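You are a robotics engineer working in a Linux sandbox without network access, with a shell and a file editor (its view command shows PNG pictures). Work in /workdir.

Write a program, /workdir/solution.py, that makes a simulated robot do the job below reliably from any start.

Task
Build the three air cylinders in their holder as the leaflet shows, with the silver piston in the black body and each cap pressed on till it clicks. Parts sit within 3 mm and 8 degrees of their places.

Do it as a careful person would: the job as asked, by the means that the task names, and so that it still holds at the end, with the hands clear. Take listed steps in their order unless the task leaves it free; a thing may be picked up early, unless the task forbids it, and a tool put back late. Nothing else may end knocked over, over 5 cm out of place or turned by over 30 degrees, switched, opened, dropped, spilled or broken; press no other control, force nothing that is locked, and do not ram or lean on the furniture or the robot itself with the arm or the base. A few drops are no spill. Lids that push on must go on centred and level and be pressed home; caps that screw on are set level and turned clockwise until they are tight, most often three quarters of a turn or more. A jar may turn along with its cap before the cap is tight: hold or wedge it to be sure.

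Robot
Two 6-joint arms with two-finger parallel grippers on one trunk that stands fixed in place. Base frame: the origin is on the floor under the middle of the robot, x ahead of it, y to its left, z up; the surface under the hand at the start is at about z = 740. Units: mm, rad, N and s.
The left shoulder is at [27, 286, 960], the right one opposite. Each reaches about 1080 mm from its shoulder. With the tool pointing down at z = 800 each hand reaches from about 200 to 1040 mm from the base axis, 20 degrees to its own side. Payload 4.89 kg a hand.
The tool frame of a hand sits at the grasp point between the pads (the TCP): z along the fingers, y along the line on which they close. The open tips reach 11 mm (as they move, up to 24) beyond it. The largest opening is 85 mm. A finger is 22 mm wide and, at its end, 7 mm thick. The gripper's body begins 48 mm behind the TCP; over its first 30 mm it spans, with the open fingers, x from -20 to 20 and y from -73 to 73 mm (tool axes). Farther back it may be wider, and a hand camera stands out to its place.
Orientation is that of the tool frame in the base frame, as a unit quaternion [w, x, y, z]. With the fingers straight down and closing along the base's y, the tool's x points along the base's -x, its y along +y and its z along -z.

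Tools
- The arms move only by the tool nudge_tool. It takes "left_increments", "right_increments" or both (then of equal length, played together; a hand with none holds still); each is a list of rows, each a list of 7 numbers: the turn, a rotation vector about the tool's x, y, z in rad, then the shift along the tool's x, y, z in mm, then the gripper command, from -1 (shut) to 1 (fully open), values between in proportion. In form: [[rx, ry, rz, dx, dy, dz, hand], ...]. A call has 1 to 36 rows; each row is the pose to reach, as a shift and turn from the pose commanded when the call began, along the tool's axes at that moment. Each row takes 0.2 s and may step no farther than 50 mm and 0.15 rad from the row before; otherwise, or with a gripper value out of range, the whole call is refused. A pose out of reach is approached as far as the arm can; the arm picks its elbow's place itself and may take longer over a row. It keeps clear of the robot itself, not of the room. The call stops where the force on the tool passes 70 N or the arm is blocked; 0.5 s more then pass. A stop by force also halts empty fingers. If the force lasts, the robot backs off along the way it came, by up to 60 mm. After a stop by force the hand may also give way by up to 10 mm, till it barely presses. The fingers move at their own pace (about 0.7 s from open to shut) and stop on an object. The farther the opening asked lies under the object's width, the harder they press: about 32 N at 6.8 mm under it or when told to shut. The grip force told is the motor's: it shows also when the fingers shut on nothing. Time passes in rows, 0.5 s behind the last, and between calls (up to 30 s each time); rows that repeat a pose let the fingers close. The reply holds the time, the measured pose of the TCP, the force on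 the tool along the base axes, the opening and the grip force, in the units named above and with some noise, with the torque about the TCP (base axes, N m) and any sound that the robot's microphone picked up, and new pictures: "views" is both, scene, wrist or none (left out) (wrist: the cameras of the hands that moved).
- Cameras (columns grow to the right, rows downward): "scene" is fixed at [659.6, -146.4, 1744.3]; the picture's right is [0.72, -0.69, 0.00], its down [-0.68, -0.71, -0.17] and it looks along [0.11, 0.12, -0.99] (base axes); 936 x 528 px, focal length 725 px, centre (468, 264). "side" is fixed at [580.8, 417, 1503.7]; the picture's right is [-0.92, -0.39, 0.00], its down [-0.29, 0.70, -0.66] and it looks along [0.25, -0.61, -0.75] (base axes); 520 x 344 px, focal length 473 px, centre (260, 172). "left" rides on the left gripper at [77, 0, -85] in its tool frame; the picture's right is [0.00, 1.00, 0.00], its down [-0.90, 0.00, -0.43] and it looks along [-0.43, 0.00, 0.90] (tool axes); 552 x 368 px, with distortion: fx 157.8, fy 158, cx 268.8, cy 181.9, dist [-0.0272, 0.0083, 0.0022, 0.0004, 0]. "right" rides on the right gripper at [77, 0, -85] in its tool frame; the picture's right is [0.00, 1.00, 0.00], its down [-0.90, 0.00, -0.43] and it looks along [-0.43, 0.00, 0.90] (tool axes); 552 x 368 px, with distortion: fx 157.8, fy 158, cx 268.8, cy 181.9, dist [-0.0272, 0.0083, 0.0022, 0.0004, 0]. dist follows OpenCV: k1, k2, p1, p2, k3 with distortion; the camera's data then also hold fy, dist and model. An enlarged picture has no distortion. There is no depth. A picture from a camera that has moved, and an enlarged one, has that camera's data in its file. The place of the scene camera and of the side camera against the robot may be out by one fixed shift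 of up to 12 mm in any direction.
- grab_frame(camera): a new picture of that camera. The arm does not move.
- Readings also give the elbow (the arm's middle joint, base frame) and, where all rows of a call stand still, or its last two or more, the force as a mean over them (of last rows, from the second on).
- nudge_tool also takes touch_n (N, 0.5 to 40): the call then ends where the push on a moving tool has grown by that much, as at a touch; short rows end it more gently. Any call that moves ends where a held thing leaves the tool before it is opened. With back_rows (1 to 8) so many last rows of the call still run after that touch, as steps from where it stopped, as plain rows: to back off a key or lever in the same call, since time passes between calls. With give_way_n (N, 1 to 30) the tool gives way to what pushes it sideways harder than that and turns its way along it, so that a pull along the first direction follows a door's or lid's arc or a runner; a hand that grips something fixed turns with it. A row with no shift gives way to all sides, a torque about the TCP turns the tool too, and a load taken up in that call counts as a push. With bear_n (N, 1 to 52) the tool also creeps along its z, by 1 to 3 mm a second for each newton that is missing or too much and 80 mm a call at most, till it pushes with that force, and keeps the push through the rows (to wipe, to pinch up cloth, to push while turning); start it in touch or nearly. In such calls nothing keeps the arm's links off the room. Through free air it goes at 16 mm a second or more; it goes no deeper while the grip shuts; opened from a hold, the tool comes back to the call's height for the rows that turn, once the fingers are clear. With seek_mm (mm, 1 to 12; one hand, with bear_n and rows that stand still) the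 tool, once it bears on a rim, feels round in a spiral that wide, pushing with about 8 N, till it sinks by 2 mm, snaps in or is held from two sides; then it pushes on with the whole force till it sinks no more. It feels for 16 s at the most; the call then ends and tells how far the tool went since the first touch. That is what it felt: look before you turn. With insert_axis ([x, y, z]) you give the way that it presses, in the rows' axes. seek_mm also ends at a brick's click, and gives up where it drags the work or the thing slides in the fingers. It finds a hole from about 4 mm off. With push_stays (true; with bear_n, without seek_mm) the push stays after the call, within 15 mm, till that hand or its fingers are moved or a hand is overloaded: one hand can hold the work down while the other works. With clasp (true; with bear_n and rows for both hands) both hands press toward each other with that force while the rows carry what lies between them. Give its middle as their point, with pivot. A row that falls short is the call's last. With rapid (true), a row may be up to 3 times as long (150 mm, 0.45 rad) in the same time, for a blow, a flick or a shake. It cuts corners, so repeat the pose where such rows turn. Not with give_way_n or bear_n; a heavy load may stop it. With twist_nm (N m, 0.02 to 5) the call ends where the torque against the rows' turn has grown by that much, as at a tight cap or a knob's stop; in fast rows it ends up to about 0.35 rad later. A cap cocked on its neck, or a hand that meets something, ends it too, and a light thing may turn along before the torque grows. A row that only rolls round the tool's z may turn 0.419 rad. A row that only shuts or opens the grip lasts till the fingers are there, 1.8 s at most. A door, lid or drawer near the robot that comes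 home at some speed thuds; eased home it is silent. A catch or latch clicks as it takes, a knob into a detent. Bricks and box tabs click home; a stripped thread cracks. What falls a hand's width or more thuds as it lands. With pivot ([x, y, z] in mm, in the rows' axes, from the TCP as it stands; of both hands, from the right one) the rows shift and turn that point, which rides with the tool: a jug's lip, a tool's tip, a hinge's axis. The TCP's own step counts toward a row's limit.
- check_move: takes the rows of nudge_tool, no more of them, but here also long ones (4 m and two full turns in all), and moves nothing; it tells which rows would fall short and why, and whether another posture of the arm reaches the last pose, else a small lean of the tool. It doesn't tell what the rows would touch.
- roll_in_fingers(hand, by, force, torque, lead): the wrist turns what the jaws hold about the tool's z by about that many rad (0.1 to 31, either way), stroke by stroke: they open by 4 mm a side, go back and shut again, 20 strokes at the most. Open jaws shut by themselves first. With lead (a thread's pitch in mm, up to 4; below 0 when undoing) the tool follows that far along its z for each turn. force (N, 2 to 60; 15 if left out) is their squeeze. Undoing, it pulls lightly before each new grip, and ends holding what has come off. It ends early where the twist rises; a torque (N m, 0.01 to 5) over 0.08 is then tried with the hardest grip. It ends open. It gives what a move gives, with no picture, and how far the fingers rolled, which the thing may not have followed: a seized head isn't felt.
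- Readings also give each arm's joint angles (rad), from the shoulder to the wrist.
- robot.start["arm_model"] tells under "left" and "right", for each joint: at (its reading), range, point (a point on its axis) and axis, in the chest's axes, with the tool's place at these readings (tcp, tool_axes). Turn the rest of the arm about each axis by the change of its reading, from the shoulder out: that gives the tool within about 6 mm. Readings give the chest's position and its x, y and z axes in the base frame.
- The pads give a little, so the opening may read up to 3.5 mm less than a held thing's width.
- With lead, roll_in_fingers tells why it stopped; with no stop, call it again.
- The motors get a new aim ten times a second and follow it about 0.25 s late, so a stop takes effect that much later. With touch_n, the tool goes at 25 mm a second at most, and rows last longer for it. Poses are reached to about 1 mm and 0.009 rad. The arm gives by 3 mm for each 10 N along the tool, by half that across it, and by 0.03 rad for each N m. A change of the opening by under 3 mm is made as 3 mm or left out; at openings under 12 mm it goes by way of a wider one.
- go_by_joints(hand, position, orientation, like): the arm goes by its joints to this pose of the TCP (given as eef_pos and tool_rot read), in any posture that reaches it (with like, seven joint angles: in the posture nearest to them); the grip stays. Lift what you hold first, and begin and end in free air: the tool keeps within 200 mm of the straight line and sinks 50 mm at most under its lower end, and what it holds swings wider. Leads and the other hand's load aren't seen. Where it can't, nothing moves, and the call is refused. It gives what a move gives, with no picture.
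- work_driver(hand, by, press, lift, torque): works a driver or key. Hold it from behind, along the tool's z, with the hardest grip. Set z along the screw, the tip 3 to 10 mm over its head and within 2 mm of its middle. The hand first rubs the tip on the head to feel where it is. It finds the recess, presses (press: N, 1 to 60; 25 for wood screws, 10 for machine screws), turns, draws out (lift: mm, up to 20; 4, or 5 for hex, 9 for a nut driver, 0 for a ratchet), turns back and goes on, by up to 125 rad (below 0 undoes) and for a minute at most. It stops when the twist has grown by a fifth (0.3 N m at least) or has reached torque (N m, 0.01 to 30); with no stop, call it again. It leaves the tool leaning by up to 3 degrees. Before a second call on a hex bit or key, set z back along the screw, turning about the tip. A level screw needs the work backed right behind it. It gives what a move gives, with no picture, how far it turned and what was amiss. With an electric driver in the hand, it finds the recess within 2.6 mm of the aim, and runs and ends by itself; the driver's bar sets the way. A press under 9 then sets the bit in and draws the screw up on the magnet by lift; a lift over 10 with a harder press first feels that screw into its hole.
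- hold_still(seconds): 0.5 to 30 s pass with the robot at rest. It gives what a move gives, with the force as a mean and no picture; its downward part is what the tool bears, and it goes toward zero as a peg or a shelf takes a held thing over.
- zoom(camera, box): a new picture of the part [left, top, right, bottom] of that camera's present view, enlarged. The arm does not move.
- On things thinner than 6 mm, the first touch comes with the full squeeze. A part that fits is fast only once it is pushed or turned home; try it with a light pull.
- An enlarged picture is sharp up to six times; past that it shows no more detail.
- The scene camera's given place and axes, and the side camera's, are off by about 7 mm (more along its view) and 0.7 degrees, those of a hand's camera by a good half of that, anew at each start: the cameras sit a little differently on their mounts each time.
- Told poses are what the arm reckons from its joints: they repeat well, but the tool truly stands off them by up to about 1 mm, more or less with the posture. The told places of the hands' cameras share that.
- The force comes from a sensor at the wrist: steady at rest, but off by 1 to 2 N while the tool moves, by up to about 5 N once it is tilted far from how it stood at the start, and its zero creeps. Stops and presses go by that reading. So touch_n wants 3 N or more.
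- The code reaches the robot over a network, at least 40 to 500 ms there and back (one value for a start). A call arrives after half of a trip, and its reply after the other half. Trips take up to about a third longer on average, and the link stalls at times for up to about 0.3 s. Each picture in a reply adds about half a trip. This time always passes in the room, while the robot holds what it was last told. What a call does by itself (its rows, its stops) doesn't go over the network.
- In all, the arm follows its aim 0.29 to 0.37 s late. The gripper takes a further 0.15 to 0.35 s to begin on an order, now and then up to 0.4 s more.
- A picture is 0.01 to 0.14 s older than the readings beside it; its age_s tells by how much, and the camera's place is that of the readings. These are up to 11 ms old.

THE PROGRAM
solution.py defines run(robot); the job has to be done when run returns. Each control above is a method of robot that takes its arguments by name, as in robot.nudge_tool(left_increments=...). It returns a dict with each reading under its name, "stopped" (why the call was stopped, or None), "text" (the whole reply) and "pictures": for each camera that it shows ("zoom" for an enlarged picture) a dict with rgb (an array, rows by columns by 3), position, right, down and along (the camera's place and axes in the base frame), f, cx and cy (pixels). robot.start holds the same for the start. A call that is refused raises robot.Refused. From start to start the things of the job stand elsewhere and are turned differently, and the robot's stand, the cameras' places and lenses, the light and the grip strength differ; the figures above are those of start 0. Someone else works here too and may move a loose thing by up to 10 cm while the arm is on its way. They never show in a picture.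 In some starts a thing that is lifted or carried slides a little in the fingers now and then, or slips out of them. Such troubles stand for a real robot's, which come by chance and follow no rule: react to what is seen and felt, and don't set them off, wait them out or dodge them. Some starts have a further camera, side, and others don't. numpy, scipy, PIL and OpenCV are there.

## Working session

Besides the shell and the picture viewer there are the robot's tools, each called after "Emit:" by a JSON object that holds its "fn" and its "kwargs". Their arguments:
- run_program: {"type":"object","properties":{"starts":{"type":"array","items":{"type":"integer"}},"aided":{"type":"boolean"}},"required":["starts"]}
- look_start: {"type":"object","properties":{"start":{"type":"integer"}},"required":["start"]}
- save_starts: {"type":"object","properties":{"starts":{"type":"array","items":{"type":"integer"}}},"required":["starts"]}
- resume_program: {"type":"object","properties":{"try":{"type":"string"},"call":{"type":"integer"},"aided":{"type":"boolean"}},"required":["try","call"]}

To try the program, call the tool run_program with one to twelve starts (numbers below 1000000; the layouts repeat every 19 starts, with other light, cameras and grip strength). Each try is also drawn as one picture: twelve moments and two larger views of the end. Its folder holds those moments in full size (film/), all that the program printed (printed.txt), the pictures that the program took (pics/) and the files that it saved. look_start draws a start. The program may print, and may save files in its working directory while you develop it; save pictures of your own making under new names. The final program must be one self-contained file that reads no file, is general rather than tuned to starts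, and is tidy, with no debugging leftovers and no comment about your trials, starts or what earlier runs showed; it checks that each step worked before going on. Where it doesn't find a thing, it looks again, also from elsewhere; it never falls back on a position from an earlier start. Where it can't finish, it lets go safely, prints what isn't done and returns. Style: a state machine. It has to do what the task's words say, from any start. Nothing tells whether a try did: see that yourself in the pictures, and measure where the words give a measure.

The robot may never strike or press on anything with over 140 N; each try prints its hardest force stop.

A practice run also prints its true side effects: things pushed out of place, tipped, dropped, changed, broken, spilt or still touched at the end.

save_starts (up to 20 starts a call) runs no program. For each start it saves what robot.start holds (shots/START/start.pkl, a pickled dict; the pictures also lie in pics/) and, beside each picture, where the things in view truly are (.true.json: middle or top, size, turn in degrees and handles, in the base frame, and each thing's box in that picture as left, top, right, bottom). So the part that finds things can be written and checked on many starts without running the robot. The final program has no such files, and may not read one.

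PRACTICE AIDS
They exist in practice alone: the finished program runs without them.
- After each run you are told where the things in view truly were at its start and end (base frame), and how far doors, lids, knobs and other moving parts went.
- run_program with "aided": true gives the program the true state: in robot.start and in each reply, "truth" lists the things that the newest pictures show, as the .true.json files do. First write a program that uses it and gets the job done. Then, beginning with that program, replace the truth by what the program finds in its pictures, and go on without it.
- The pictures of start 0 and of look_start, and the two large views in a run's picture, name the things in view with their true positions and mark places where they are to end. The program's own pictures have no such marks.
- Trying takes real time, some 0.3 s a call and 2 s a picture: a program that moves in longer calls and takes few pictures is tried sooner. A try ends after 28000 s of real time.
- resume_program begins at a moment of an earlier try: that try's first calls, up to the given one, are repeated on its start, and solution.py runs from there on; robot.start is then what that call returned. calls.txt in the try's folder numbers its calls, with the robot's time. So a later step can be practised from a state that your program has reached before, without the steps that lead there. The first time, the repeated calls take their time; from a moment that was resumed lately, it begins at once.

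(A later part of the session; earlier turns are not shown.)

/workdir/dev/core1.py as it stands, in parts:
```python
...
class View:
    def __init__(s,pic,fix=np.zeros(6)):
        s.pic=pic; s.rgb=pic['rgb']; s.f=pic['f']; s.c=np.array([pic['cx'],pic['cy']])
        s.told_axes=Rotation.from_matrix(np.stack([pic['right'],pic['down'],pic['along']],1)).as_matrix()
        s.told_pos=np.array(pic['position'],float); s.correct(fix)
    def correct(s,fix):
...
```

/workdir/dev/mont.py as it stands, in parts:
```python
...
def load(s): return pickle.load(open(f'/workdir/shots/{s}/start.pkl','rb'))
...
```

```bash
cd /workdir; for s in 1 5; do echo; sed -e 's/\["stopped in row \([0-9]*\).*changed by as much.*/TOUCH \1/' runs/004_start$s/printed.txt | grep -E "fix|floor|still|corr|^rel|^down|==|closed|foot|heard|stopped" | cut -c1-110 | awk '/^==/{printf "\n"} {printf "%s ; ", $0}' | sed 's/  */ /g'; done
```

```text
left fix [ 1.66 -2.5 -0.12] [ 4.05 1.39 -1.33] holder [839.87 -10.31] 0.5843871266326012 res 0.1858817182532 ; right fix [0.98 0.61 7.79] [-2.24 -2.21 -1.03] holder [840.18 -10.38] -0.29944810138562433 res 0.1517383119567 ; 48.1 floor [840.1 -79.8 774.3] gap 8.8 grip 0.1 F [0.3 0.6 0.9] TOUCH 16 ; still [ 0.24 -0.42 -0.4 ] [ 4. -6. 0.] ; still [ 0.24 -0.42 -0.4 ] [ 4. -6. 0.] ; still [ 0.24 -0.42 -0.4 ] [ 4. -6. 0.] ; corr [ 0.14 -0.32 0.7 ] [0. 4. 0.] ; corr [-0.26 0.78 -0.3 ] [-8. 0. 0.] ; corr [ 0.14 -0.42 -0.4 ] [ 4. -6. 0.] ; corr [ 0.34 -0.32 0.7 ] [0. 4. 0.] ; corr [-0.26 0.68 -0.5 ] [0. 4. 0.] ; rel [-0.56 0.58 -0.4 ] [0. 4. 0.] ; rel [-0.86 0.58 -0.4 ] [0. 4. 0.] ; rel [-0.16 0.18 -0.2 ] [0. 4. 0.] ; rel [-0.46 0.38 -0.1 ] [0. 4. 0.] ; down [-0.36 0.18 -0.2 ] [0. 4. 0.] ; down [-0.46 0.38 -0.3 ] [0. 4. 0.] ; down [-0.56 0.38 -0.4 ] [0. 4. 0.] ; down [-0.26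 0.58 -0.7 ] [0. 4. 0.] ; 
== red cyl 0 left lean 0 cost 1.0 [684. -90. 740.] [839.83 59.69 749. ] wall 180 ; 85.4 closed [684.5 -90.6 775.3] gap 39.6 grip 19.1 F [-0.22 -0.08 0.29] [] ; foot [ 0.28 -0.28 1.1 ] ; 
== black cyl 1 left lean 0 cost 0.0 [868. 229. 740.] [839.87 -10.31 749. ] wall 257 ; 107.9 closed [868.2 228.8 776.2] gap 40.0 grip 18.6 F [ 0.23 -0.03 0.57] [] ; foot [-0.25 -0.04 0.8 ] ; 
== silver cyl 2 right lean 0 cost 1.3 [907. -91. 740.] [840.16 -80.38 749. ] wall 291 ; 137.5 closed [907.5 -90.4 775.4] gap 39.6 grip 18.2 F [0.67 0.1 0. ] [] ; foot [ 0.03 -0.13 7.1 ] ; 
== black pis 0 left lean 0 cost 1.0 [709. 100. 740.] [839.83 59.69 752. ] wall 349 ; 164.3 closed [709.5 99.5 790.6] gap 10.0 grip 16.3 F [-0.46 -0.35 1.7 ] [] ; foot [0.02 0.11 1.9 ] ; 
== silver pis 1 left lean 0 cost 0.0 [638. 172. 740.] [839.87 -10.31 752. ] wall 383 ; 188.8 closed [638. 171.6 790.5] gap 10.0 grip 16.3 F [-0.05 -0.23 0.45] [] ; foot [0.09 0.34 1.9 ] ; 
== black pis 2 right lean 0 cost 1.0 [680. 47. 740.] [840.16 -80.38 752. ] wall 435 ; 219.7 closed [679.8 47.1 790.5] gap 10.0 grip 16.9 F [ 0.46 -0.02 0.3 ] [] ; foot [ 0.58 -0.35 2.01] ; 
== return 0 left lean 0 cost 1.0 [760. 202. 740.] [839.83 59.69 768. ] wall 486 ; 248.7 closed [759.5 201.5 770.1] gap 14.4 grip 19.1 F [-0.73 -0.34 0.25] [] ; foot [-0.13 -0.21 0.8 ] ; 
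== return 1 left lean 0 cost 0.0 [743. -67. 740.] [839.87 -10.31 768. ] wall 524 ; 274.2 closed [742.6 -67.1 770.6] gap 14.8 grip 19.5 F [-0.43 -0.18 0.26] [] ; foot [ 0.52 -0.44 0.2 ] ; 
== return 2 right lean 0 cost 1.0 [ 874. -184. 740.] [840.16 -80.38 768. ] wall 558 ; 303.0 closed [ 874.2 -183.8 770.6] gap 14.8 grip 19.5 F [0.78 0.72 0.3 ] [] ; foot [ 0.32 -0.29 0.5 ] ; 
== blue 0 right lean 3 cost 3.0 [ 822. -281. 740.] [840.2 59.62 768. ] wall 596 ; 326.6 closed [ 821.2 -281.2 769.8] gap 40.0 grip 18.8 F [0.61 0.74 0.56] [] ; foot [-0.21 0.05 4.3 ] ; 341.1 press [840.6 59.7 795.5] gap 40.0 grip 19.6 F [-2. 0.12 20.1 ] ['heard: snap'] ; foot [ 1.43 0.75 -2.29] ; 
== blue 1 right lean 0 cost 0.0 [ 827. -199. 740.] [840.18 -10.38 768. ] wall 655 ; 355.1 closed [ 827. -198.8 769.2] gap 39.6 grip 16.6 F [0.36 0.47 0.31] [] ; foot [ 0.54 -0.16 4.3 ] ; 368.4 press [841.7 -10. 796.1] gap 39.2 grip 16.1 F [-2.5 -1.34 20.42] ['heard: snap'] ; foot [ 1.71 0.29 -1.1 ] ; 
== blue 2 right lean 12 cost 15.9 [895. 41. 740.] [840.16 -80.38 768. ] wall 693 ; 381.2 closed [891.7 41.1 770.8] gap 39.2 grip 16.4 F [0.5 0.8 0.82] [] ; foot [ 0.44 -0.14 4.59] ; 395.0 press [838.2 -81.7 786.8] gap 39.2 grip 23.4 F [-0.99 0.61 15.23] ['heard: snap'] ; foot [ 1.18 0.01 -11.99] ; 
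left fix [-2.66 0.41 -2.86] [3.41 0.49 3.04] holder [ 840.33 -159.95] 2.214979036184858 res 0.263586807035494 ; right fix [ 0.42 -3.26 1.15] [ 2.14 0.76 -2.34] holder [ 839.07 -159.93] -3.162591796417066 res 0.1782794906 ; 46.4 floor [ 838.8 -229.9 773.9] gap 8.3 grip 0.1 F [0.5 0.4 0.9] TOUCH 17 ; still [-0.25 0.13 -0.7 ] [0. 2. 0.] ; still [-0.25 0.13 -0.7 ] [0. 2. 0.] ; still [-0.25 0.13 -0.7 ] [0. 2. 0.] ; corr [-0.25 -0.07 0.4 ] [0. 2. 0.] ; corr [-0.25 -0.07 0.3 ] [0. 2. 0.] ; corr [0.55 0.33 0. ] [ 4. -6. 0.] ; corr [-0.45 0.13 0. ] [0. 2. 0.] ; corr [-0.45 0.13 0. ] [0. 2. 0.] ; rel [0.25 0.53 0. ] [0. 2. 0.] ; rel [0.05 0.53 0. ] [0. 2. 0.] ; rel [-0.25 0.53 0. ] [0. 2. 0.] ; rel [ 0.75 -0.07 0. ] [0. 2. 0.] ; down [ 0.05 -0.67 -0.2 ] [0. 2. 0.] ; down [-0.05 -0.57 0. ] [0. 2. 0.] ; down [ 0.25 -0.37 0. ] [0. 2. 0.] ; down [ 0.05 -0.37 -0.1 ] [0. 2. 0.] ; 
== red cyl 0 right lean 0 cost 0.0 [ 763. -132. 740.] [839.29 -89.93 749. ] wall 163 ; 76.3 closed [ 762.5 -132. 775.3] gap 40.0 grip 34.0 F [-0.15 -0.28 0.48] [] ; foot [-0.36 0.39 1. ] ; 
== black cyl 1 right lean 0 cost 0.0 [810. 86. 740.] [ 839.07 -159.93 749. ] wall 212 ; 97.4 closed [810. 86.7 775.9] gap 39.7 grip 27.1 F [ 0.6 -0.21 0.67] [] ; foot [0.29 0.27 1.1 ] ; 
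== silver cyl 2 right lean 0 cost 0.0 [ 910. -397. 740.] [ 838.85 -229.93 749. ] wall 245 ; 120.4 closed [ 909.8 -396.3 776. ] gap 40.0 grip 34.0 F [ 0.1 -0.1 0.33] [] ; foot [0.17 0.28 8.2 ] ; 
== black pis 0 right lean 0 cost 0.0 [751. 92. 740.] [839.29 -89.93 752. ] wall 298 ; 142.4 closed [751.3 92.5 789.8] gap 9.9 grip 25.0 F [0.86 0.1 0.12] [] ; foot [-0. -0.3 2. ] ; 
== silver pis 1 left lean 15 cost 16.0 [892. 105. 740.] [ 840.33 -159.95 752. ] wall 349 ; 171.5 closed [887.7 107. 792.9] gap 9.9 grip 24.7 F [ 0.02 -0.51 1.02] [] ; foot [ 0.68 -0.25 2.12] ; 
== black pis 2 right lean 0 cost 1.0 [ 687. -378. 740.] [ 838.85 -229.93 752. ] wall 415 ; 200.7 closed [ 686.7 -377.3 791.2] gap 9.9 grip 31.4 F [ 0.55 -0.29 -0.2 ] [] ; foot [ 0. -0.1 2.2] ; 
== return 0 right lean 0 cost 0.0 [ 774. -290. 740.] [839.29 -89.93 768. ] wall 468 ; 223.0 closed [ 774.2 -290.1 770.3] gap 14.4 grip 27.4 F [0.13 0.21 0.65] [] ; foot [ 0.12 -0.22 0.1 ] ; 
== return 1 right lean 0 cost 0.7 [781. -74. 740.] [ 839.07 -159.93 768. ] wall 498 ; 246.3 closed [781.3 -74. 770.4] gap 14.7 grip 31.0 F [ 0.57 -0.37 -0.44] [] ; foot [ 0.97 0.02 26. ] ; 
== return 2 right lean 6 cost 6.0 [791. 161. 740.] [ 838.85 -229.93 768. ] wall 524 ; 266.2 closed [789.9 159.9 771.9] gap 14.7 grip 27.9 F [0.64 0.39 0.91] [] ; foot [ 0.34 0.63 -2. ] ; 
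== blue 0 right lean 0 cost 0.0 [668. -61. 740.] [839.29 -89.93 768. ] wall 560 ; 291.9 closed [668.1 -61.2 769.1] gap 39.0 grip 27.2 F [ 0.59 -0.43 0.83] [] ; foot [ 0.12 -0.65 4.6 ] ; 305.0 press [840.9 -90.1 797.5] gap 38.7 grip 26.8 F [-2.71 -1.04 21.29] ['heard: snap'] ; foot [1.81 0.21 0.4 ] ; 
== blue 1 right lean 0 cost 0.0 [813. 8. 740.] [ 839.07 -159.93 768. ] wall 604 ; 318.4 closed [812.8 8. 769.2] gap 38.7 grip 23.9 F [ 0.54 -0.49 0.31] [] ; foot [0.16 1.07 4.3 ] ; 331.5 press [ 840.4 -159.2 797.7] gap 38.7 grip 24.3 F [-3.86 -0.48 21.53] ['heard: snap'] ; foot [1.74 0.84 0.5 ] ; 
== blue 2 right lean 12 cost 12.0 [1019. -484. 740.] [ 838.85 -229.93 768. ] wall 647 ; 346.0 closed [1015.7 -484.1 770.8] gap 40.0 grip 30.9 F [ 1.2 0.14 -0.16] [] ; foot [ 0.46 -0.45 4.49] ; 359.9 press [ 837. -231.6 798.1] gap 40.0 grip 31.6 F [-2.82 0.2 21.01] ['heard: snap'] ; foot [ 1.43 -0.3 -0.67] ; 
```

```bash
cd /workdir; cat > dev/sheet.py <<'E'
import pickle,cv2,numpy as np,sys
def sheet(ims,cols,path,w=320,labels=None):
    h=int(w*2/3); out=[]
    for i,im in enumerate(ims):
        im=cv2.resize(np.ascontiguousarray(im[:,:,::-1]),(w,h),interpolation=cv2.INTER_AREA)
        if labels: cv2.putText(im,labels[i],(3,14),0,.45,(0,255,255),1)
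        out.append(im)
    while len(out)%cols: out.append(np.zeros_like(out[0]))
    cv2.imwrite(path,np.vstack([np.hstack(out[i:i+cols]) for i in range(0,len(out),cols)]))
if __name__=='__main__':
    L=pickle.load(open(f'/workdir/runs/{sys.argv[1]}/log.pkl','rb'))
    L=[l for l in L if l.get('kind') in sys.argv[2].split(',')]
    sheet([l['pic']['rgb'] for l in L],6,'/workdir/out/'+sys.argv[3],labels=[l['tag'] for l in L])
E
python3 dev/sheet.py 004_start0 body,piston a.png; python3 dev/sheet.py 004_start0 spring,cap b.png
```

```text
(no output)
```

View /workdir/out/a.png

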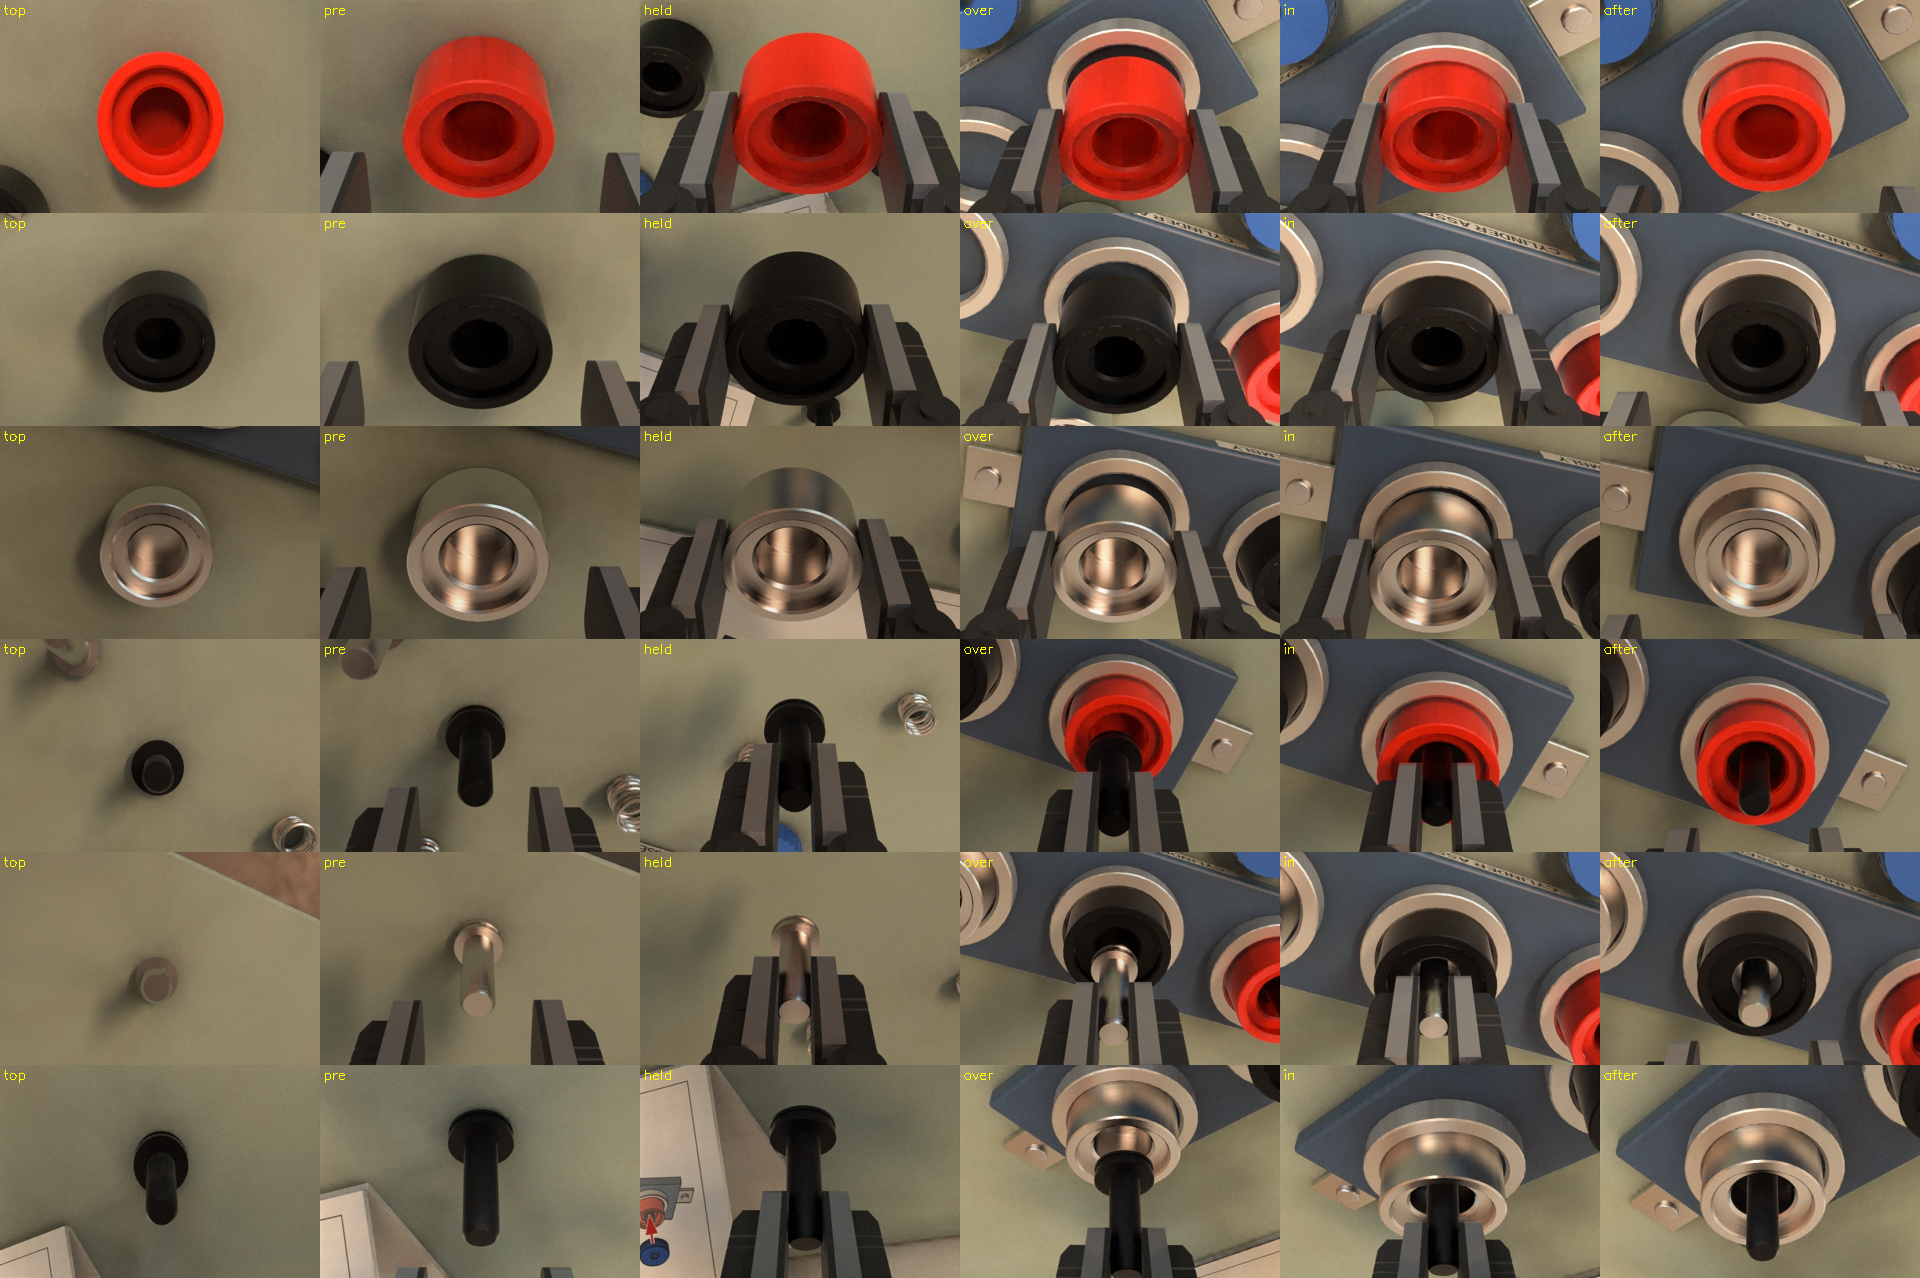

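View /workdir/out/b.png

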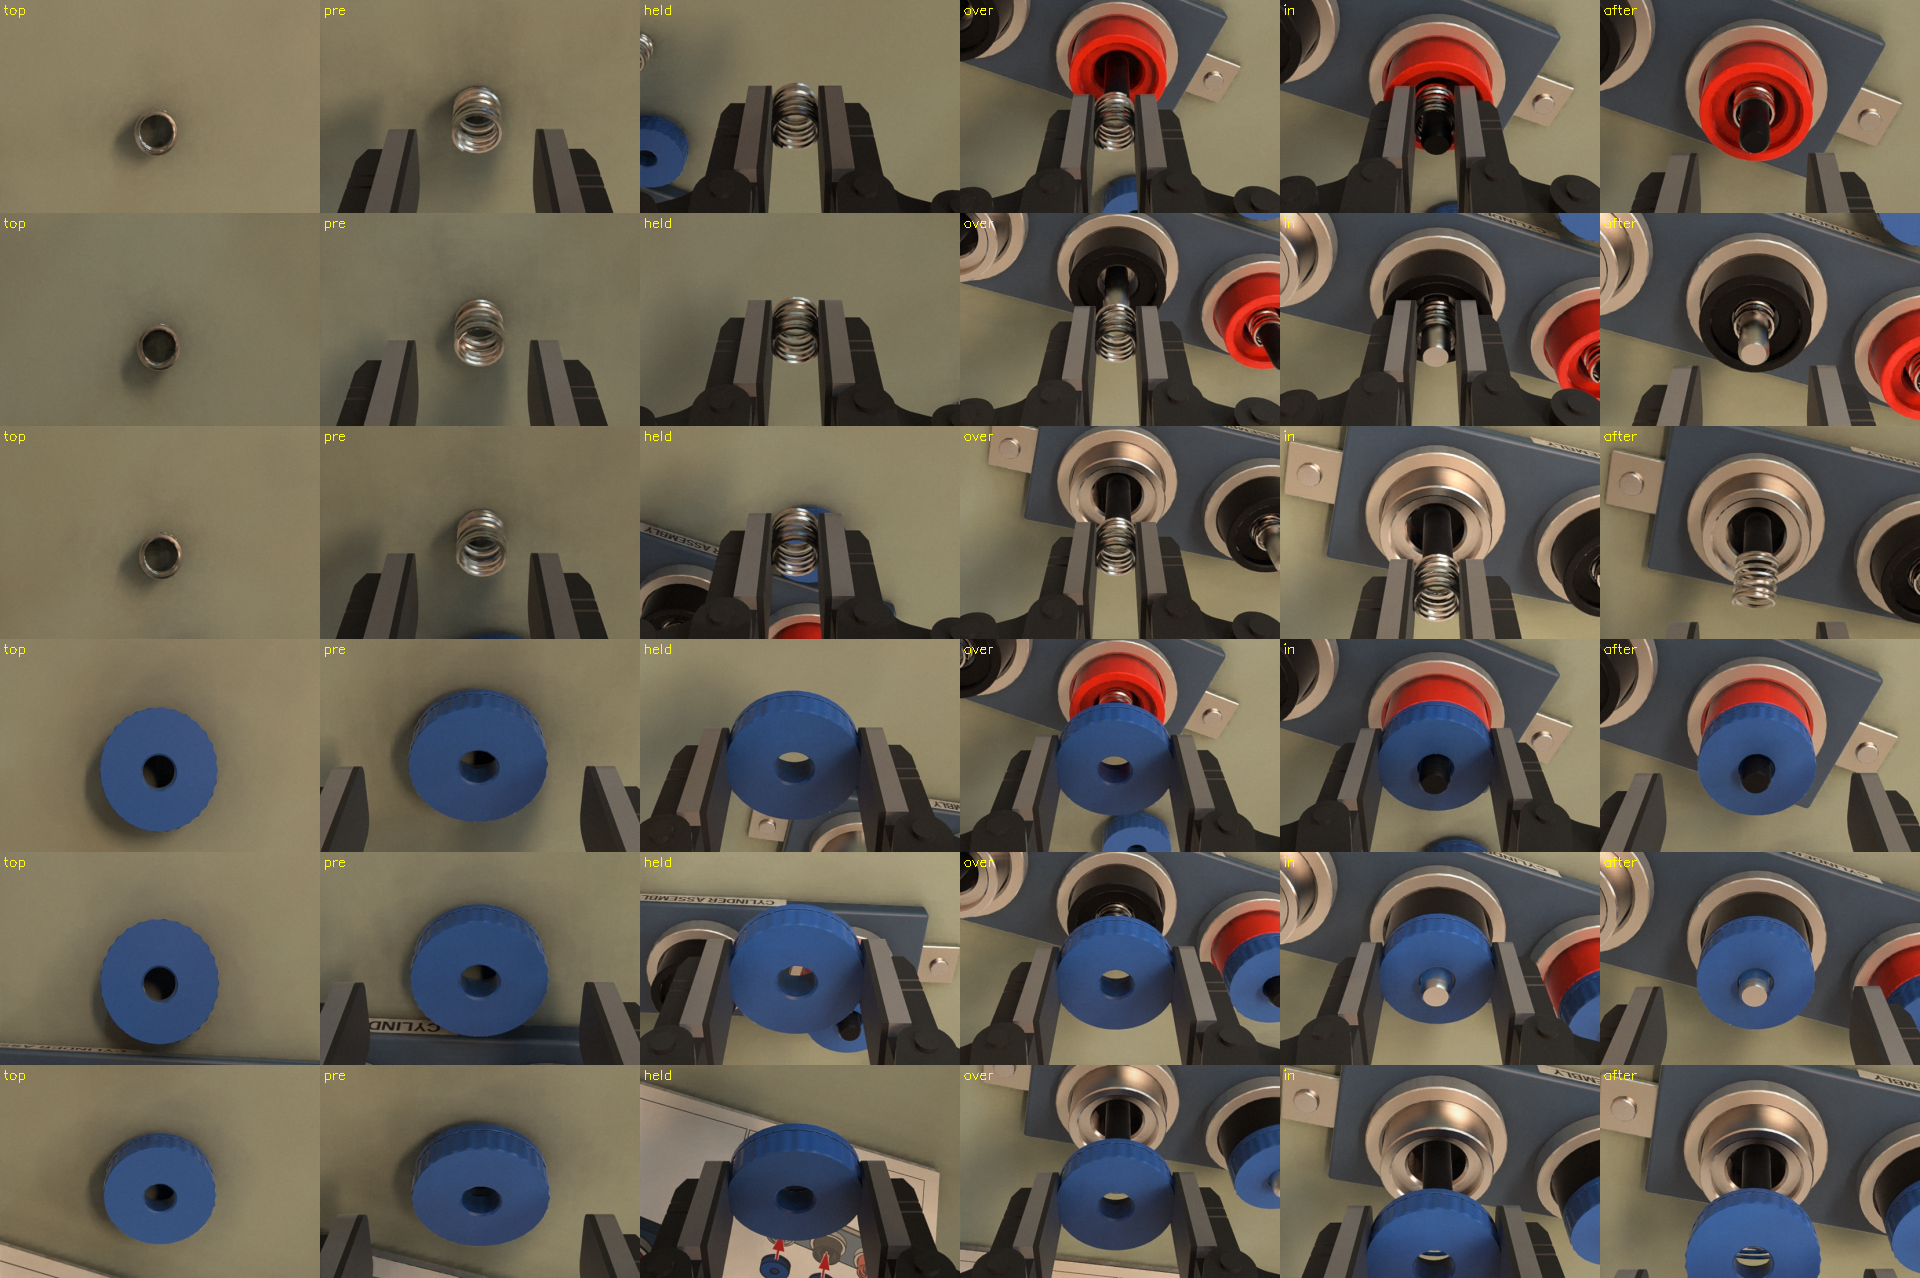

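```bash
cd /workdir; python3 - <<'E'
import pickle,cv2,numpy as np
L=pickle.load(open('runs/004_start1/log.pkl','rb'))
def get(tag,name,i=0): return [l for l in L if l['tag']==tag and l.get('name','').startswith(name)][i]['pic']['rgb']
def crop(im,h,dy=0):
    c=im[max(0,186-h+dy):186+h+dy,276-h:276+h]; c=(255*(c/255.)**0.7).astype(np.uint8)
    return cv2.resize(c[:,:,::-1],(480,480),interpolation=cv2.INTER_CUBIC)
ims=[crop(get('pre','red'),160),crop(get('pre','black cyl'),160),crop(get('pre','silver cyl'),160),crop(get('pre','blue'),150),
crop(get('pre','black pis'),100,10),crop(get('pre','silver pis'),100,10),crop(get('pre','return'),75,10),crop(get('top','return'),50,40),
crop(get('after','black pis'),130),crop(get('after','silver pis'),130),crop(get('after','return',2),130),crop(get('held','return',1),80)]
cv2.imwrite('out/a.png',np.vstack([np.hstack(ims[i:i+4]) for i in range(0,12,4)]))
E
```

```text
(no output)
```

View /workdir/out/a.png

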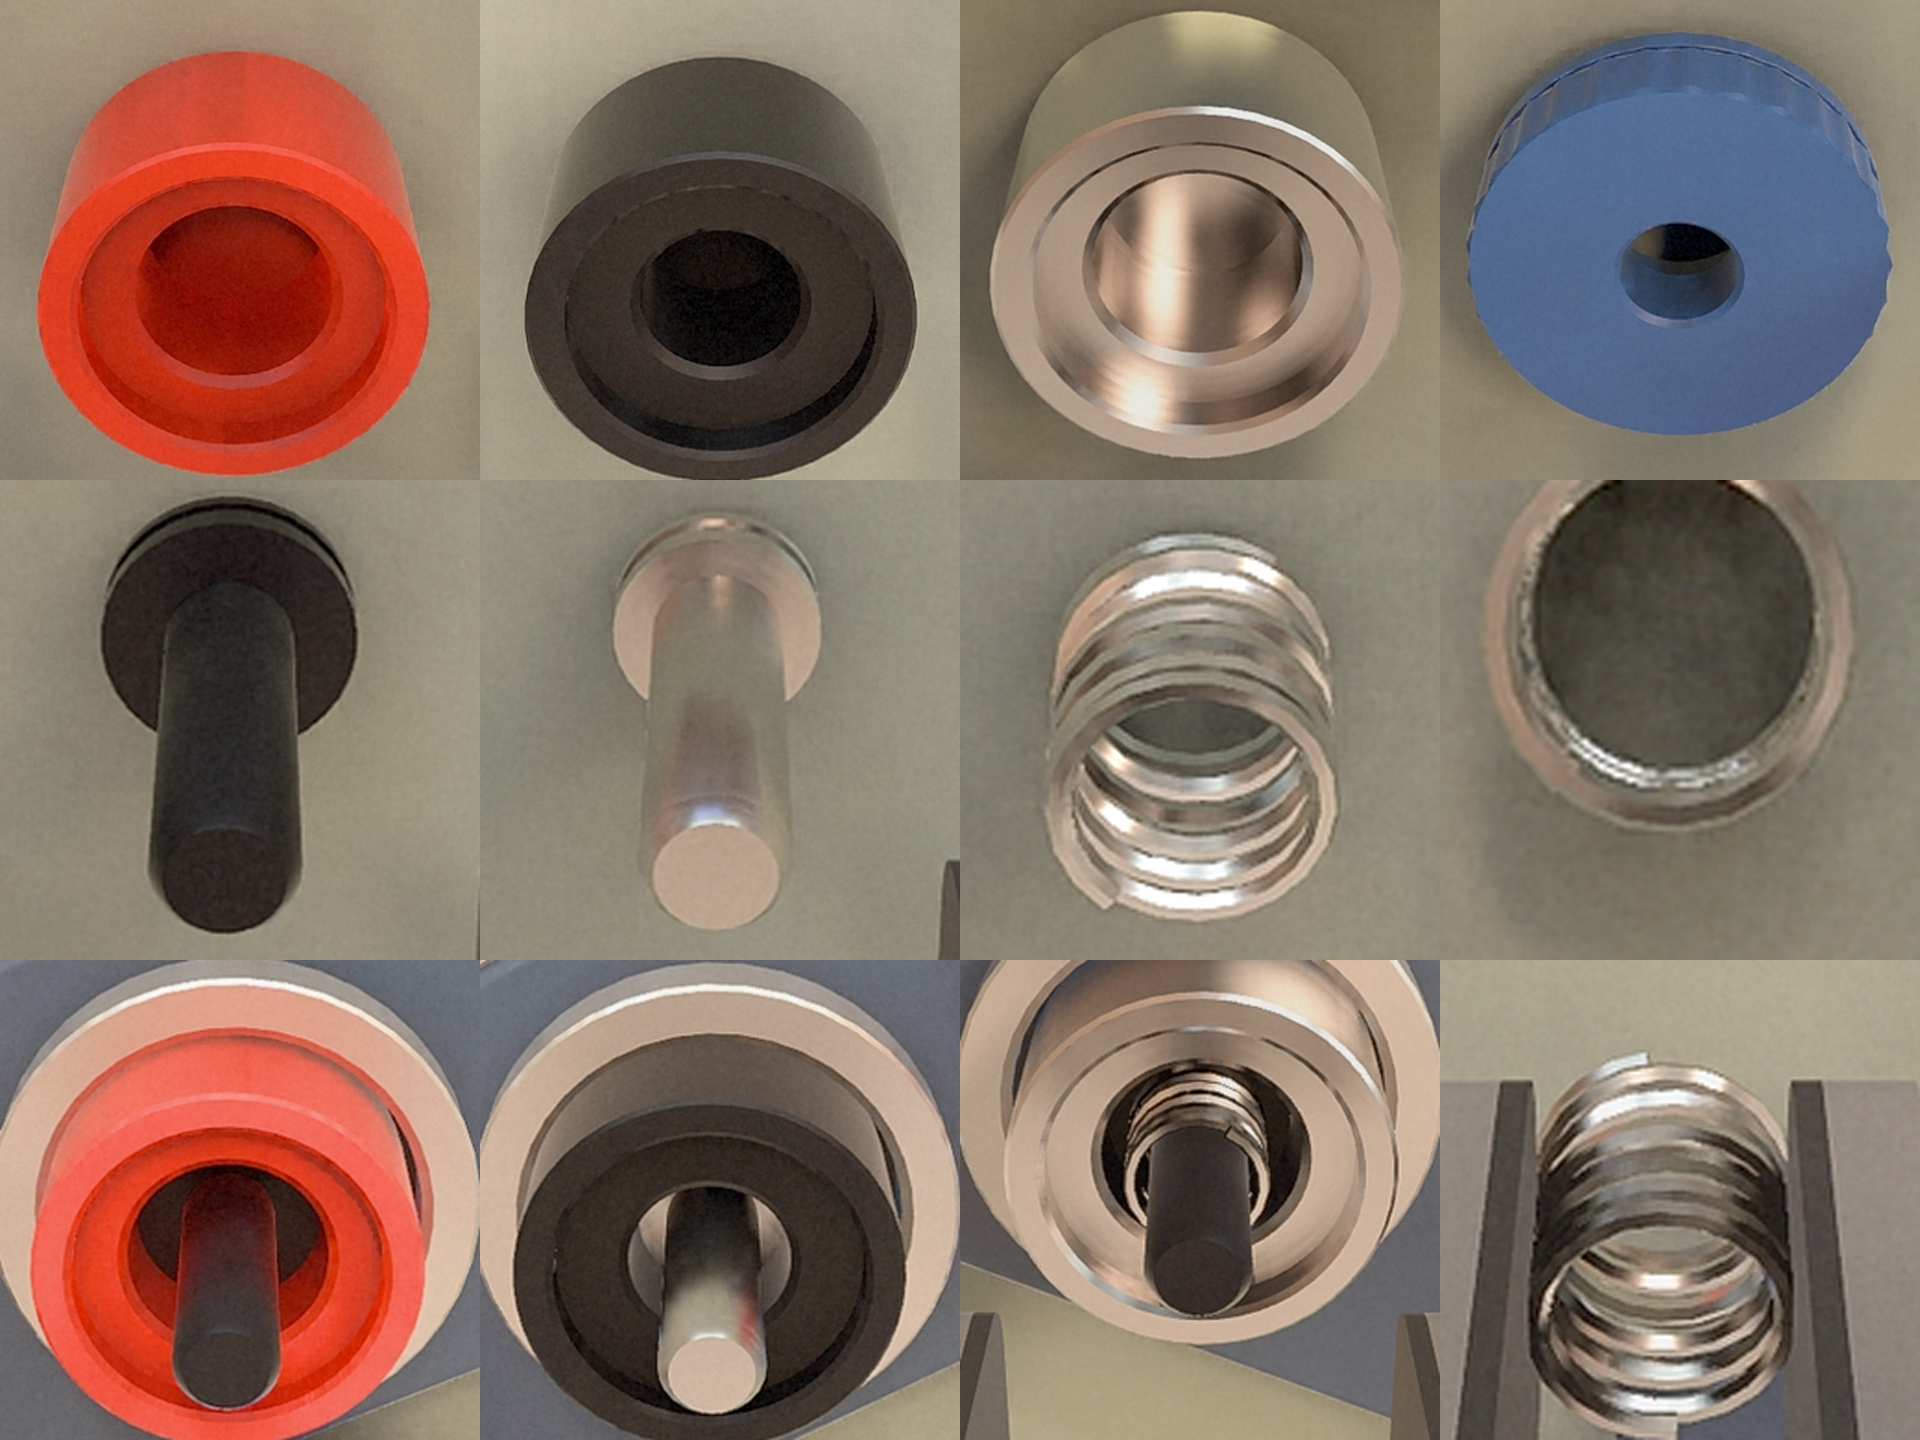

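```bash
cd /workdir; cat > dev/vis.py <<'E'
import math
import cv2
import numpy as np
from scipy import ndimage
from scipy.optimize import least_squares
from scipy.spatial.transform import Rotation
UP = np.array([0., 0., 1.])
def unit(v):
    v=np.asarray(v,float); return v/np.maximum(np.linalg.norm(v,axis=-1,keepdims=True),1e-9)
def turn(v): return Rotation.from_rotvec(v).as_matrix()
def tip_reach(gap):
    return float(np.interp(gap,[0,8,14,20,30,40,50,60,85],[24.3,24.5,24.4,24.2,23.5,22.5,21.0,18.9,11.2]))
def sample(img,uv,border=cv2.BORDER_CONSTANT):
    uv=np.asarray(uv,np.float32); m=uv.reshape(-1,uv.shape[-2],2)
    out=cv2.remap(img,m,None,cv2.INTER_LINEAR,borderMode=border)
    return out.reshape(uv.shape[:-1]+img.shape[2:])
class View:
    def __init__(s,pic,fix=np.zeros(6),hand=None):
        s.rgb=pic['rgb']; s.f=pic['f']; s.c=np.array([pic['cx'],pic['cy']]); s.hand=hand
        s.told_axes=Rotation.from_matrix(np.stack([pic['right'],pic['down'],pic['along']],1)).as_matrix()
        s.told_pos=np.array(pic['position'],float); s.correct(fix); s._g={}
    def correct(s,fix):
        s.pos=s.told_pos+s.told_axes@fix[:3]; s.axes=s.told_axes@turn(fix[3:])
    def project(s,X):
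        d=(X-s.pos)@s.axes
        return d[...,:2]/np.maximum(d[...,2:],1e-3)*s.f+s.c
    def scale(s,X): return s.f/((X-s.pos)@s.axes[:,2])
    def shows(s,X,margin=2):
        uv=s.project(X); h,w=s.rgb.shape[:2]
        ok=(uv>margin).all(-1)&(uv[...,0]<w-1-margin)&(uv[...,1]<h-1-margin)
        if s.hand is not None:
            pos,rot,gap=s.hand; tip=tip_reach(gap)
            eye=(s.pos-pos)@rot; d=(X-pos)@rot-eye
            for lo,hi in (((-11.5,gap/2-.8,-20),(11.5,gap/2+9,tip+.7)),((-9,gap/2+5,-40),(9,gap/2+16,tip-7)),((-15,gap/2-.8,-70),(15,gap/2+50,tip-35)),((-25,0,-200),(25,75,-40))):
                for m in (1,-1):
                    with np.errstate(divide='ignore',invalid='ignore'):
                        a=(np.array(lo)*[1,m,1]-eye)/d; b=(np.array(hi)*[1,m,1]-eye)/d
                    t0=np.minimum(a,b).max(-1); t1=np.maximum(a,b).min(-1)
                    ok&=~((t0<t1)&(t0<1)&(t1>0))
        return ok
    def tensor(s,sigma):
        sigma=round(sigma,1)
        if sigma not in s._g:
            im=cv2.GaussianBlur(np.sqrt(s.rgb.astype(np.float32)+4),(0,0),sigma)
            gx=cv2.Sobel(im,-1,1,0)*(sigma/8); gy=cv2.Sobel(im,-1,0,1)*(sigma/8)
            s._g[sigma]=np.dstack([(gx*gx).sum(2),(gx*gy).sum(2),(gy*gy).sum(2)])
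        return s._g[sigma]
class Shape:
    def __init__(s,solids,rims,walls): s.solids,s.rims,s.walls=solids,rims,walls
class Thing:
    def __init__(s,shape,foot,axis=UP): s.shape,s.foot,s.axis=shape,np.array(foot,float),unit(axis)
    def hides(s,P,eye):
        p=P-s.foot; d=unit(eye-P); pz=p@s.axis; dz=d@s.axis; dz=np.where(abs(dz)<1e-6,1e-6,dz)
        p=p-pz[:,None]*s.axis; d=d-dz[:,None]*s.axis
        a=(d*d).sum(1)+1e-12; b=(p*d).sum(1); c=(p*p).sum(1); hid=np.zeros(len(P),bool)
        for ri,ro,z0,z1 in s.shape.solids:
            ta,tb=(z0-pz)/dz,(z1-pz)/dz; t0=np.maximum(np.minimum(ta,tb),0); t1=np.maximum(ta,tb)
            r2=lambda t:(a*t+2*b)*t+c
            hid|=(t1>t0)&(r2(np.clip(-b/a,t0,t1))<ro**2)&(np.maximum(r2(t0),r2(t1))>ri**2)
        return hid
    def outline(s,view,step,others=()):
        e=view.pos-s.foot; e=e-s.axis*(e@s.axis); dist=np.linalg.norm(e)
        u=unit(e+1e-6*np.cross(s.axis,[.6,.8,.1])); v=np.cross(s.axis,u); P=[];T=[]
        for r,z in s.shape.rims:
            n=max(12,int(2*math.pi*r/step)); a=(np.arange(n)[:,None]+.5)*2*math.pi/n
            P.append(r*(np.cos(a)*u+np.sin(a)*v)+z*s.axis); T.append(np.cos(a)*v-np.sin(a)*u)
        for r,z0,z1 in s.shape.walls:
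            if dist>1.2*r:
                c=r/dist; e=unit(view.pos-s.foot); n=int((z1-z0)*np.linalg.norm(np.cross(e,s.axis))/step)
                for sg in(1,-1):
                    z=z0+(z1-z0)*(np.arange(n)[:,None]+.5)/max(n,1)
                    P.append(r*(c*u+sg*math.sqrt(1-c*c)*v)+z*s.axis); T.append(np.tile(s.axis,(n,1)))
        P=np.vstack(P)+s.foot; T=np.vstack(T); ok=view.shows(P)
        for t in (s,*others): ok&=~t.hides(P,view.pos)
        P,T=P[ok],T[ok]; t=unit(view.project(P+.1*T)-view.project(P))
        return P,np.stack([t[:,1],-t[:,0]],1)
def across(J,n):
    return J[...,0]*n[:,0]**2+2*J[...,1]*n[:,0]*n[:,1]+J[...,2]*n[:,1]**2
def support(view,P,n,shifts,blur,floor=0.05):
    J=view.tensor(max(0.8,blur*view.scale(P.mean(0))))
    J=sample(J,view.project(P+shifts[:,None])); tr=J[...,0]+J[...,2]
    return ((2*across(J,n)-tr)/(tr+floor**2)).mean(1)
def edge_points(view,P,n,span):
    k=view.scale(P.mean(0)); s=np.arange(-math.ceil(2*span*k)-1,math.ceil(2*span*k)+2)*.5
    uv=view.project(P); J=sample(view.tensor(1.0),uv+s[:,None,None]*n)
    g=np.sqrt(np.maximum(across(J,n),0)); tr=np.sqrt(J[...,0]+J[...,2])
    peak=(g[1:-1]>=g[:-2])&(g[1:-1]>g[2:])&(g[1:-1]>.85*tr[1:-1])
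    w=peak*np.sqrt(g[1:-1])*np.exp(-(s[1:-1,None]/(span*k))**2)
    i=w.argmax(0)+1; j=np.arange(len(P)); a,b,c=g[i-1,j],g[i,j],g[i+1,j]
    off=s[i]+.25*np.clip((a-c)/np.minimum(a-2*b+c,-1e-9),-1,1)
    return uv+off[:,None]*n,(w.max(0)>0)*b/(b+.08)/k
def search(thing,views,radius,step,others=(),dirs=np.eye(3)[:2]):
    g=np.arange(-radius,radius+1e-6,step); S=np.stack(np.meshgrid(*[g]*len(dirs)),-1).reshape(-1,len(dirs))@dirs
    tot=0
    for v in views:
        P,n=thing.outline(v,1.5,others)
        if len(P)<10: continue
        tot=tot+support(v,P,n,S,step*.5)/len(views)
    i=np.argmax(tot); thing.foot=thing.foot+S[i]; return float(np.max(tot))
def refine(thing,views,sigma=(5,5,.3),others=(),spans=(1.2,.7,.5)):
    home=thing.foot.copy()
    for span in spans:
        data=[]
        for v in views:
            P,n=thing.outline(v,.6,others)
            if len(P)>=10: data.append((v,P,n,*edge_points(v,P,n,span)))
        def res(d): return np.concatenate([((v.project(P+d)-e)*n).sum(1)*w for v,P,n,e,w in data]+[(thing.foot+d-home)/sigma*.3])
        r=least_squares(res,np.zeros(3),loss='soft_l1',f_scale=span/6); thing.foot=thing.foot+r.x
    w=np.concatenate([d[4]*d[0].scale(thing.foot) for d in data]); e=abs(r.fun[:-3])/np.maximum(w,1e-6)
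    return float(((e<.25)*(w>.35)).mean())
E
cat > dev/prof.py <<'E'
import pickle,sys
from vis import *
np.set_printoptions(suppress=True,precision=2,linewidth=200)
def body(b): return Shape([(16.8,19.4,0.5,24.5),(b+1,19.4,0.5,20.7)],[(20,.5),(20,24.4),(16,24.4),(b,20)],[(20,.5,24.4)])
def piston(r): return Shape([(0,r-.4,.4,5.7),(0,4.7,5,37),(0,3.9,36,39.8)],[(r,6),(4.1,40)],[(5,7,37)])
SH={'red':body(10.5),'black cyl':body(8.5),'silver cyl':body(10.5),'black pis':piston(10),'silver pis':piston(8),
 'blue':Shape([(6.5,19.2,4.3,14.7)],[(19.8,15),(5.8,14.5),(20,4)],[(20,4,15)]),'return':Shape([(6.3,6.9,1,15)],[(7.3,.8),(7.3,15.3),(6,15.3)],[(7.3,1,15)]),
 'ring':Shape([(21.5,26.5,0,7.5)],[(20.6,7),(27,7.7)],[])}
if __name__=='__main__':
  acc={}
  rs=np.arange(2,30,.1); zs=np.arange(-3,44,.2); a=np.linspace(0,2*np.pi,90,endpoint=False); U=np.stack([np.cos(a),np.sin(a),0*a],1); Tn=np.cross(UP,U)
  for run in ('004_start0','004_start1','004_start5'):
    L=pickle.load(open(f'/workdir/runs/{run}/log.pkl','rb'))
    for i,l in enumerate(L):
        if l['tag']!='top': continue
        key=[k for k in SH if l['name'].startswith(k)][0]
        V=[View(m['pic'],m['fix'],(m['pos'],m['rot'],m['gap'])) for m in L[i:i+2]]
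        t=Thing(SH[key],l['foot']-[0,0,2]); sc=search(t,V,5,.5); q=refine(t,V,(5,5,5))
        print(run,l['side'],key,round(np.degrees(l['lean'])),t.foot-l['foot'],round(sc,2),round(q,2))
        for v in V[1:]:
            A=np.zeros((len(zs),len(rs)))
            for j,z in enumerate(zs):
                P=t.foot+rs[:,None,None]*U+z*UP; tt=unit(v.project(P[50]+.1*Tn)-v.project(P[50])); n=np.stack([tt[:,1],-tt[:,0]],1)
                J=sample(v.tensor(.8),v.project(P)); A[j]=np.log1p(np.sqrt(np.maximum(2*across(J,n)-J[...,0]-J[...,2],0))/.1).mean(1)
            acc.setdefault(key,[]).append(A)
  ims=[]
  for k,A in acc.items():
    A=np.mean(A,0); im=cv2.resize((255*(A/A.max())**1.5).astype(np.uint8)[::-1],(560,705)); im=cv2.cvtColor(im,8)
    for r in range(5,30,5): cv2.line(im,(int((r-2)*20),0),(int((r-2)*20),705),(0,90,0))
    for z in range(0,45,5): cv2.line(im,(0,int(705-(z+3)*15)),(560,int(705-(z+3)*15)),(0,90,0))
    cv2.putText(im,k,(300,20),0,.7,(0,255,255)); ims.append(im[:,:440])
    pk=(A==ndimage.maximum_filter(A,size=(5,5)))&(A>.55*A.max()); print(k,sorted([(round(float(A[j,i]),2),round(float(rs[i]),1),round(float(zs[j]),1)) for j,i in zip(*np.nonzero(pk))])[::-1][:9])
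  ims.append(ims[0]*0); cv2.imwrite('/workdir/out/a.png',np.vstack([np.hstack(ims[:4]),np.hstack(ims[4:])]))
E
cd dev; time python3 prof.py
```

```text
004_start0 left red 6 [-0.38 -0.83 -2.42] 0.95 0.85
004_start0 right black cyl 3 [-0.15  1.07 -2.6 ] 0.86 0.73
004_start0 right silver cyl 0 [ 0.39  0.64 -2.57] 0.85 0.85
004_start0 right black pis 0 [ 0.25  0.25 -2.06] 0.93 0.84
004_start0 right silver pis 0 [-0.19  0.26 -2.36] 0.8 0.79
004_start0 left black pis 27 [ 0.58 -0.68 -2.3 ] 0.86 0.75
004_start0 right return 0 [ 0.28  0.54 -2.42] 0.74 0.62
004_start0 right return 0 [ 0.81  1.33 -2.42] 0.74 0.62
004_start0 right return 0 [-0.5   1.37 -2.31] 0.77 0.6
004_start0 right blue 0 [-0.53  0.39 -2.29] 0.91 0.59
004_start0 right blue 0 [-0.45  1.02 -2.06] 0.91 0.56
004_start0 right blue 12 [ 0.5   1.87 -3.13] 0.89 0.78
004_start1 left red 0 [ 0.11  0.38 -2.93] 0.94 0.89
004_start1 left black cyl 0 [ 0.38  0.55 -2.65] 0.88 0.89
004_start1 right silver cyl 0 [ 0.64  0.02 -2.74] 0.85 0.88
004_start1 left black pis 0 [-0.33 -0.23 -2.43] 0.95 0.86
004_start1 left silver pis 0 [-0.2   0.41 -2.52] 0.81 0.81
004_start1 right black pis 0 [ 0.45  0.54 -2.33] 0.95 0.84
004_start1 left return 0 [-0.15  0.23 -2.89] 0.8 0.73
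004_start1 left return 0 [ 0.52 -0.25 -2.59] 0.7 0.66
004_start1 right return 0 [ 0.46  0.15 -2.21] 0.76 0.73
004_start1 right blue 3 [ 0.44  0.38 -2.75] 0.91 0.58
004_start1 right blue 0 [-0.02  0.4  -3.03] 0.9 0.71
004_start1 right blue 12 [ 1.11  0.25 -3.24] 0.74 0.59
004_start5 right red 0 [-0.27  0.95 -2.35] 0.94 0.81
004_start5 right black cyl 0 [-0.95  0.88 -2.93] 0.87 0.8
004_start5 right silver cyl 0 [-0.4   0.87 -2.55] 0.84 0.8
004_start5 right black pis 0 [-1.1   0.36 -2.54] 0.9 0.83
004_start5 left silver pis 15 [ 1.39  0.18 -2.58] 0.89 0.9
004_start5 right black pis 0 [-0.78  0.16 -1.94] 0.92 0.84
004_start5 right return 0 [-0.29  0.99 -2.17] 0.77 0.62
004_start5 right return 0 [-0.98  0.45 -2.04] 0.79 0.69
004_start5 right return 6 [-0.06  0.79 -2.76] 0.75 0.66
004_start5 right blue 0 [-1.03 -0.04 -2.  ] 0.87 0.58
004_start5 right blue 0 [-0.8   0.88 -2.94] 0.87 0.71
004_start5 right blue 12 [ 0.16  0.24 -3.1 ] 0.86 0.73
red [(2.39, 10.4, 19.6), (2.35, 20.0, 24.6), (2.04, 16.0, 24.4), (1.62, 11.2, 21.2), (1.43, 16.6, 25.4)]
black cyl [(2.61, 20.0, 24.6), (2.33, 8.5, 19.6), (1.77, 15.9, 24.6), (1.63, 9.4, 21.0)]
silver cyl [(2.47, 11.5, 20.6), (2.47, 10.5, 19.6), (2.28, 20.0, 24.6), (2.22, 16.7, 25.2), (2.17, 19.5, 25.2), (1.98, 15.9, 24.4), (1.55, 17.5, 27.8), (1.46, 15.1, 21.8), (1.4, 12.1, 22.8)]
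black pis [(2.2, 10.0, 6.0), (2.12, 4.0, 40.2), (1.93, 10.4, 4.6), (1.93, 5.0, 38.4), (1.61, 9.9, 0.8)]
silver pis [(2.08, 4.0, 40.2), (1.69, 8.1, 6.0), (1.17, 4.8, 39.0)]
return [(2.01, 7.2, 15.4), (2.01, 7.0, 16.0), (1.88, 6.5, 15.4), (1.86, 6.5, 16.4), (1.84, 6.7, 13.4), (1.82, 6.0, 14.4), (1.81, 6.4, 12.6), (1.8, 6.0, 12.0), (1.79, 5.7, 13.8)]
blue [(2.48, 5.5, 14.8), (1.84, 6.1, 15.6), (1.81, 19.6, 15.2)]
real	0m18.007s
user	0m17.746s
sys	0m0.320s
```

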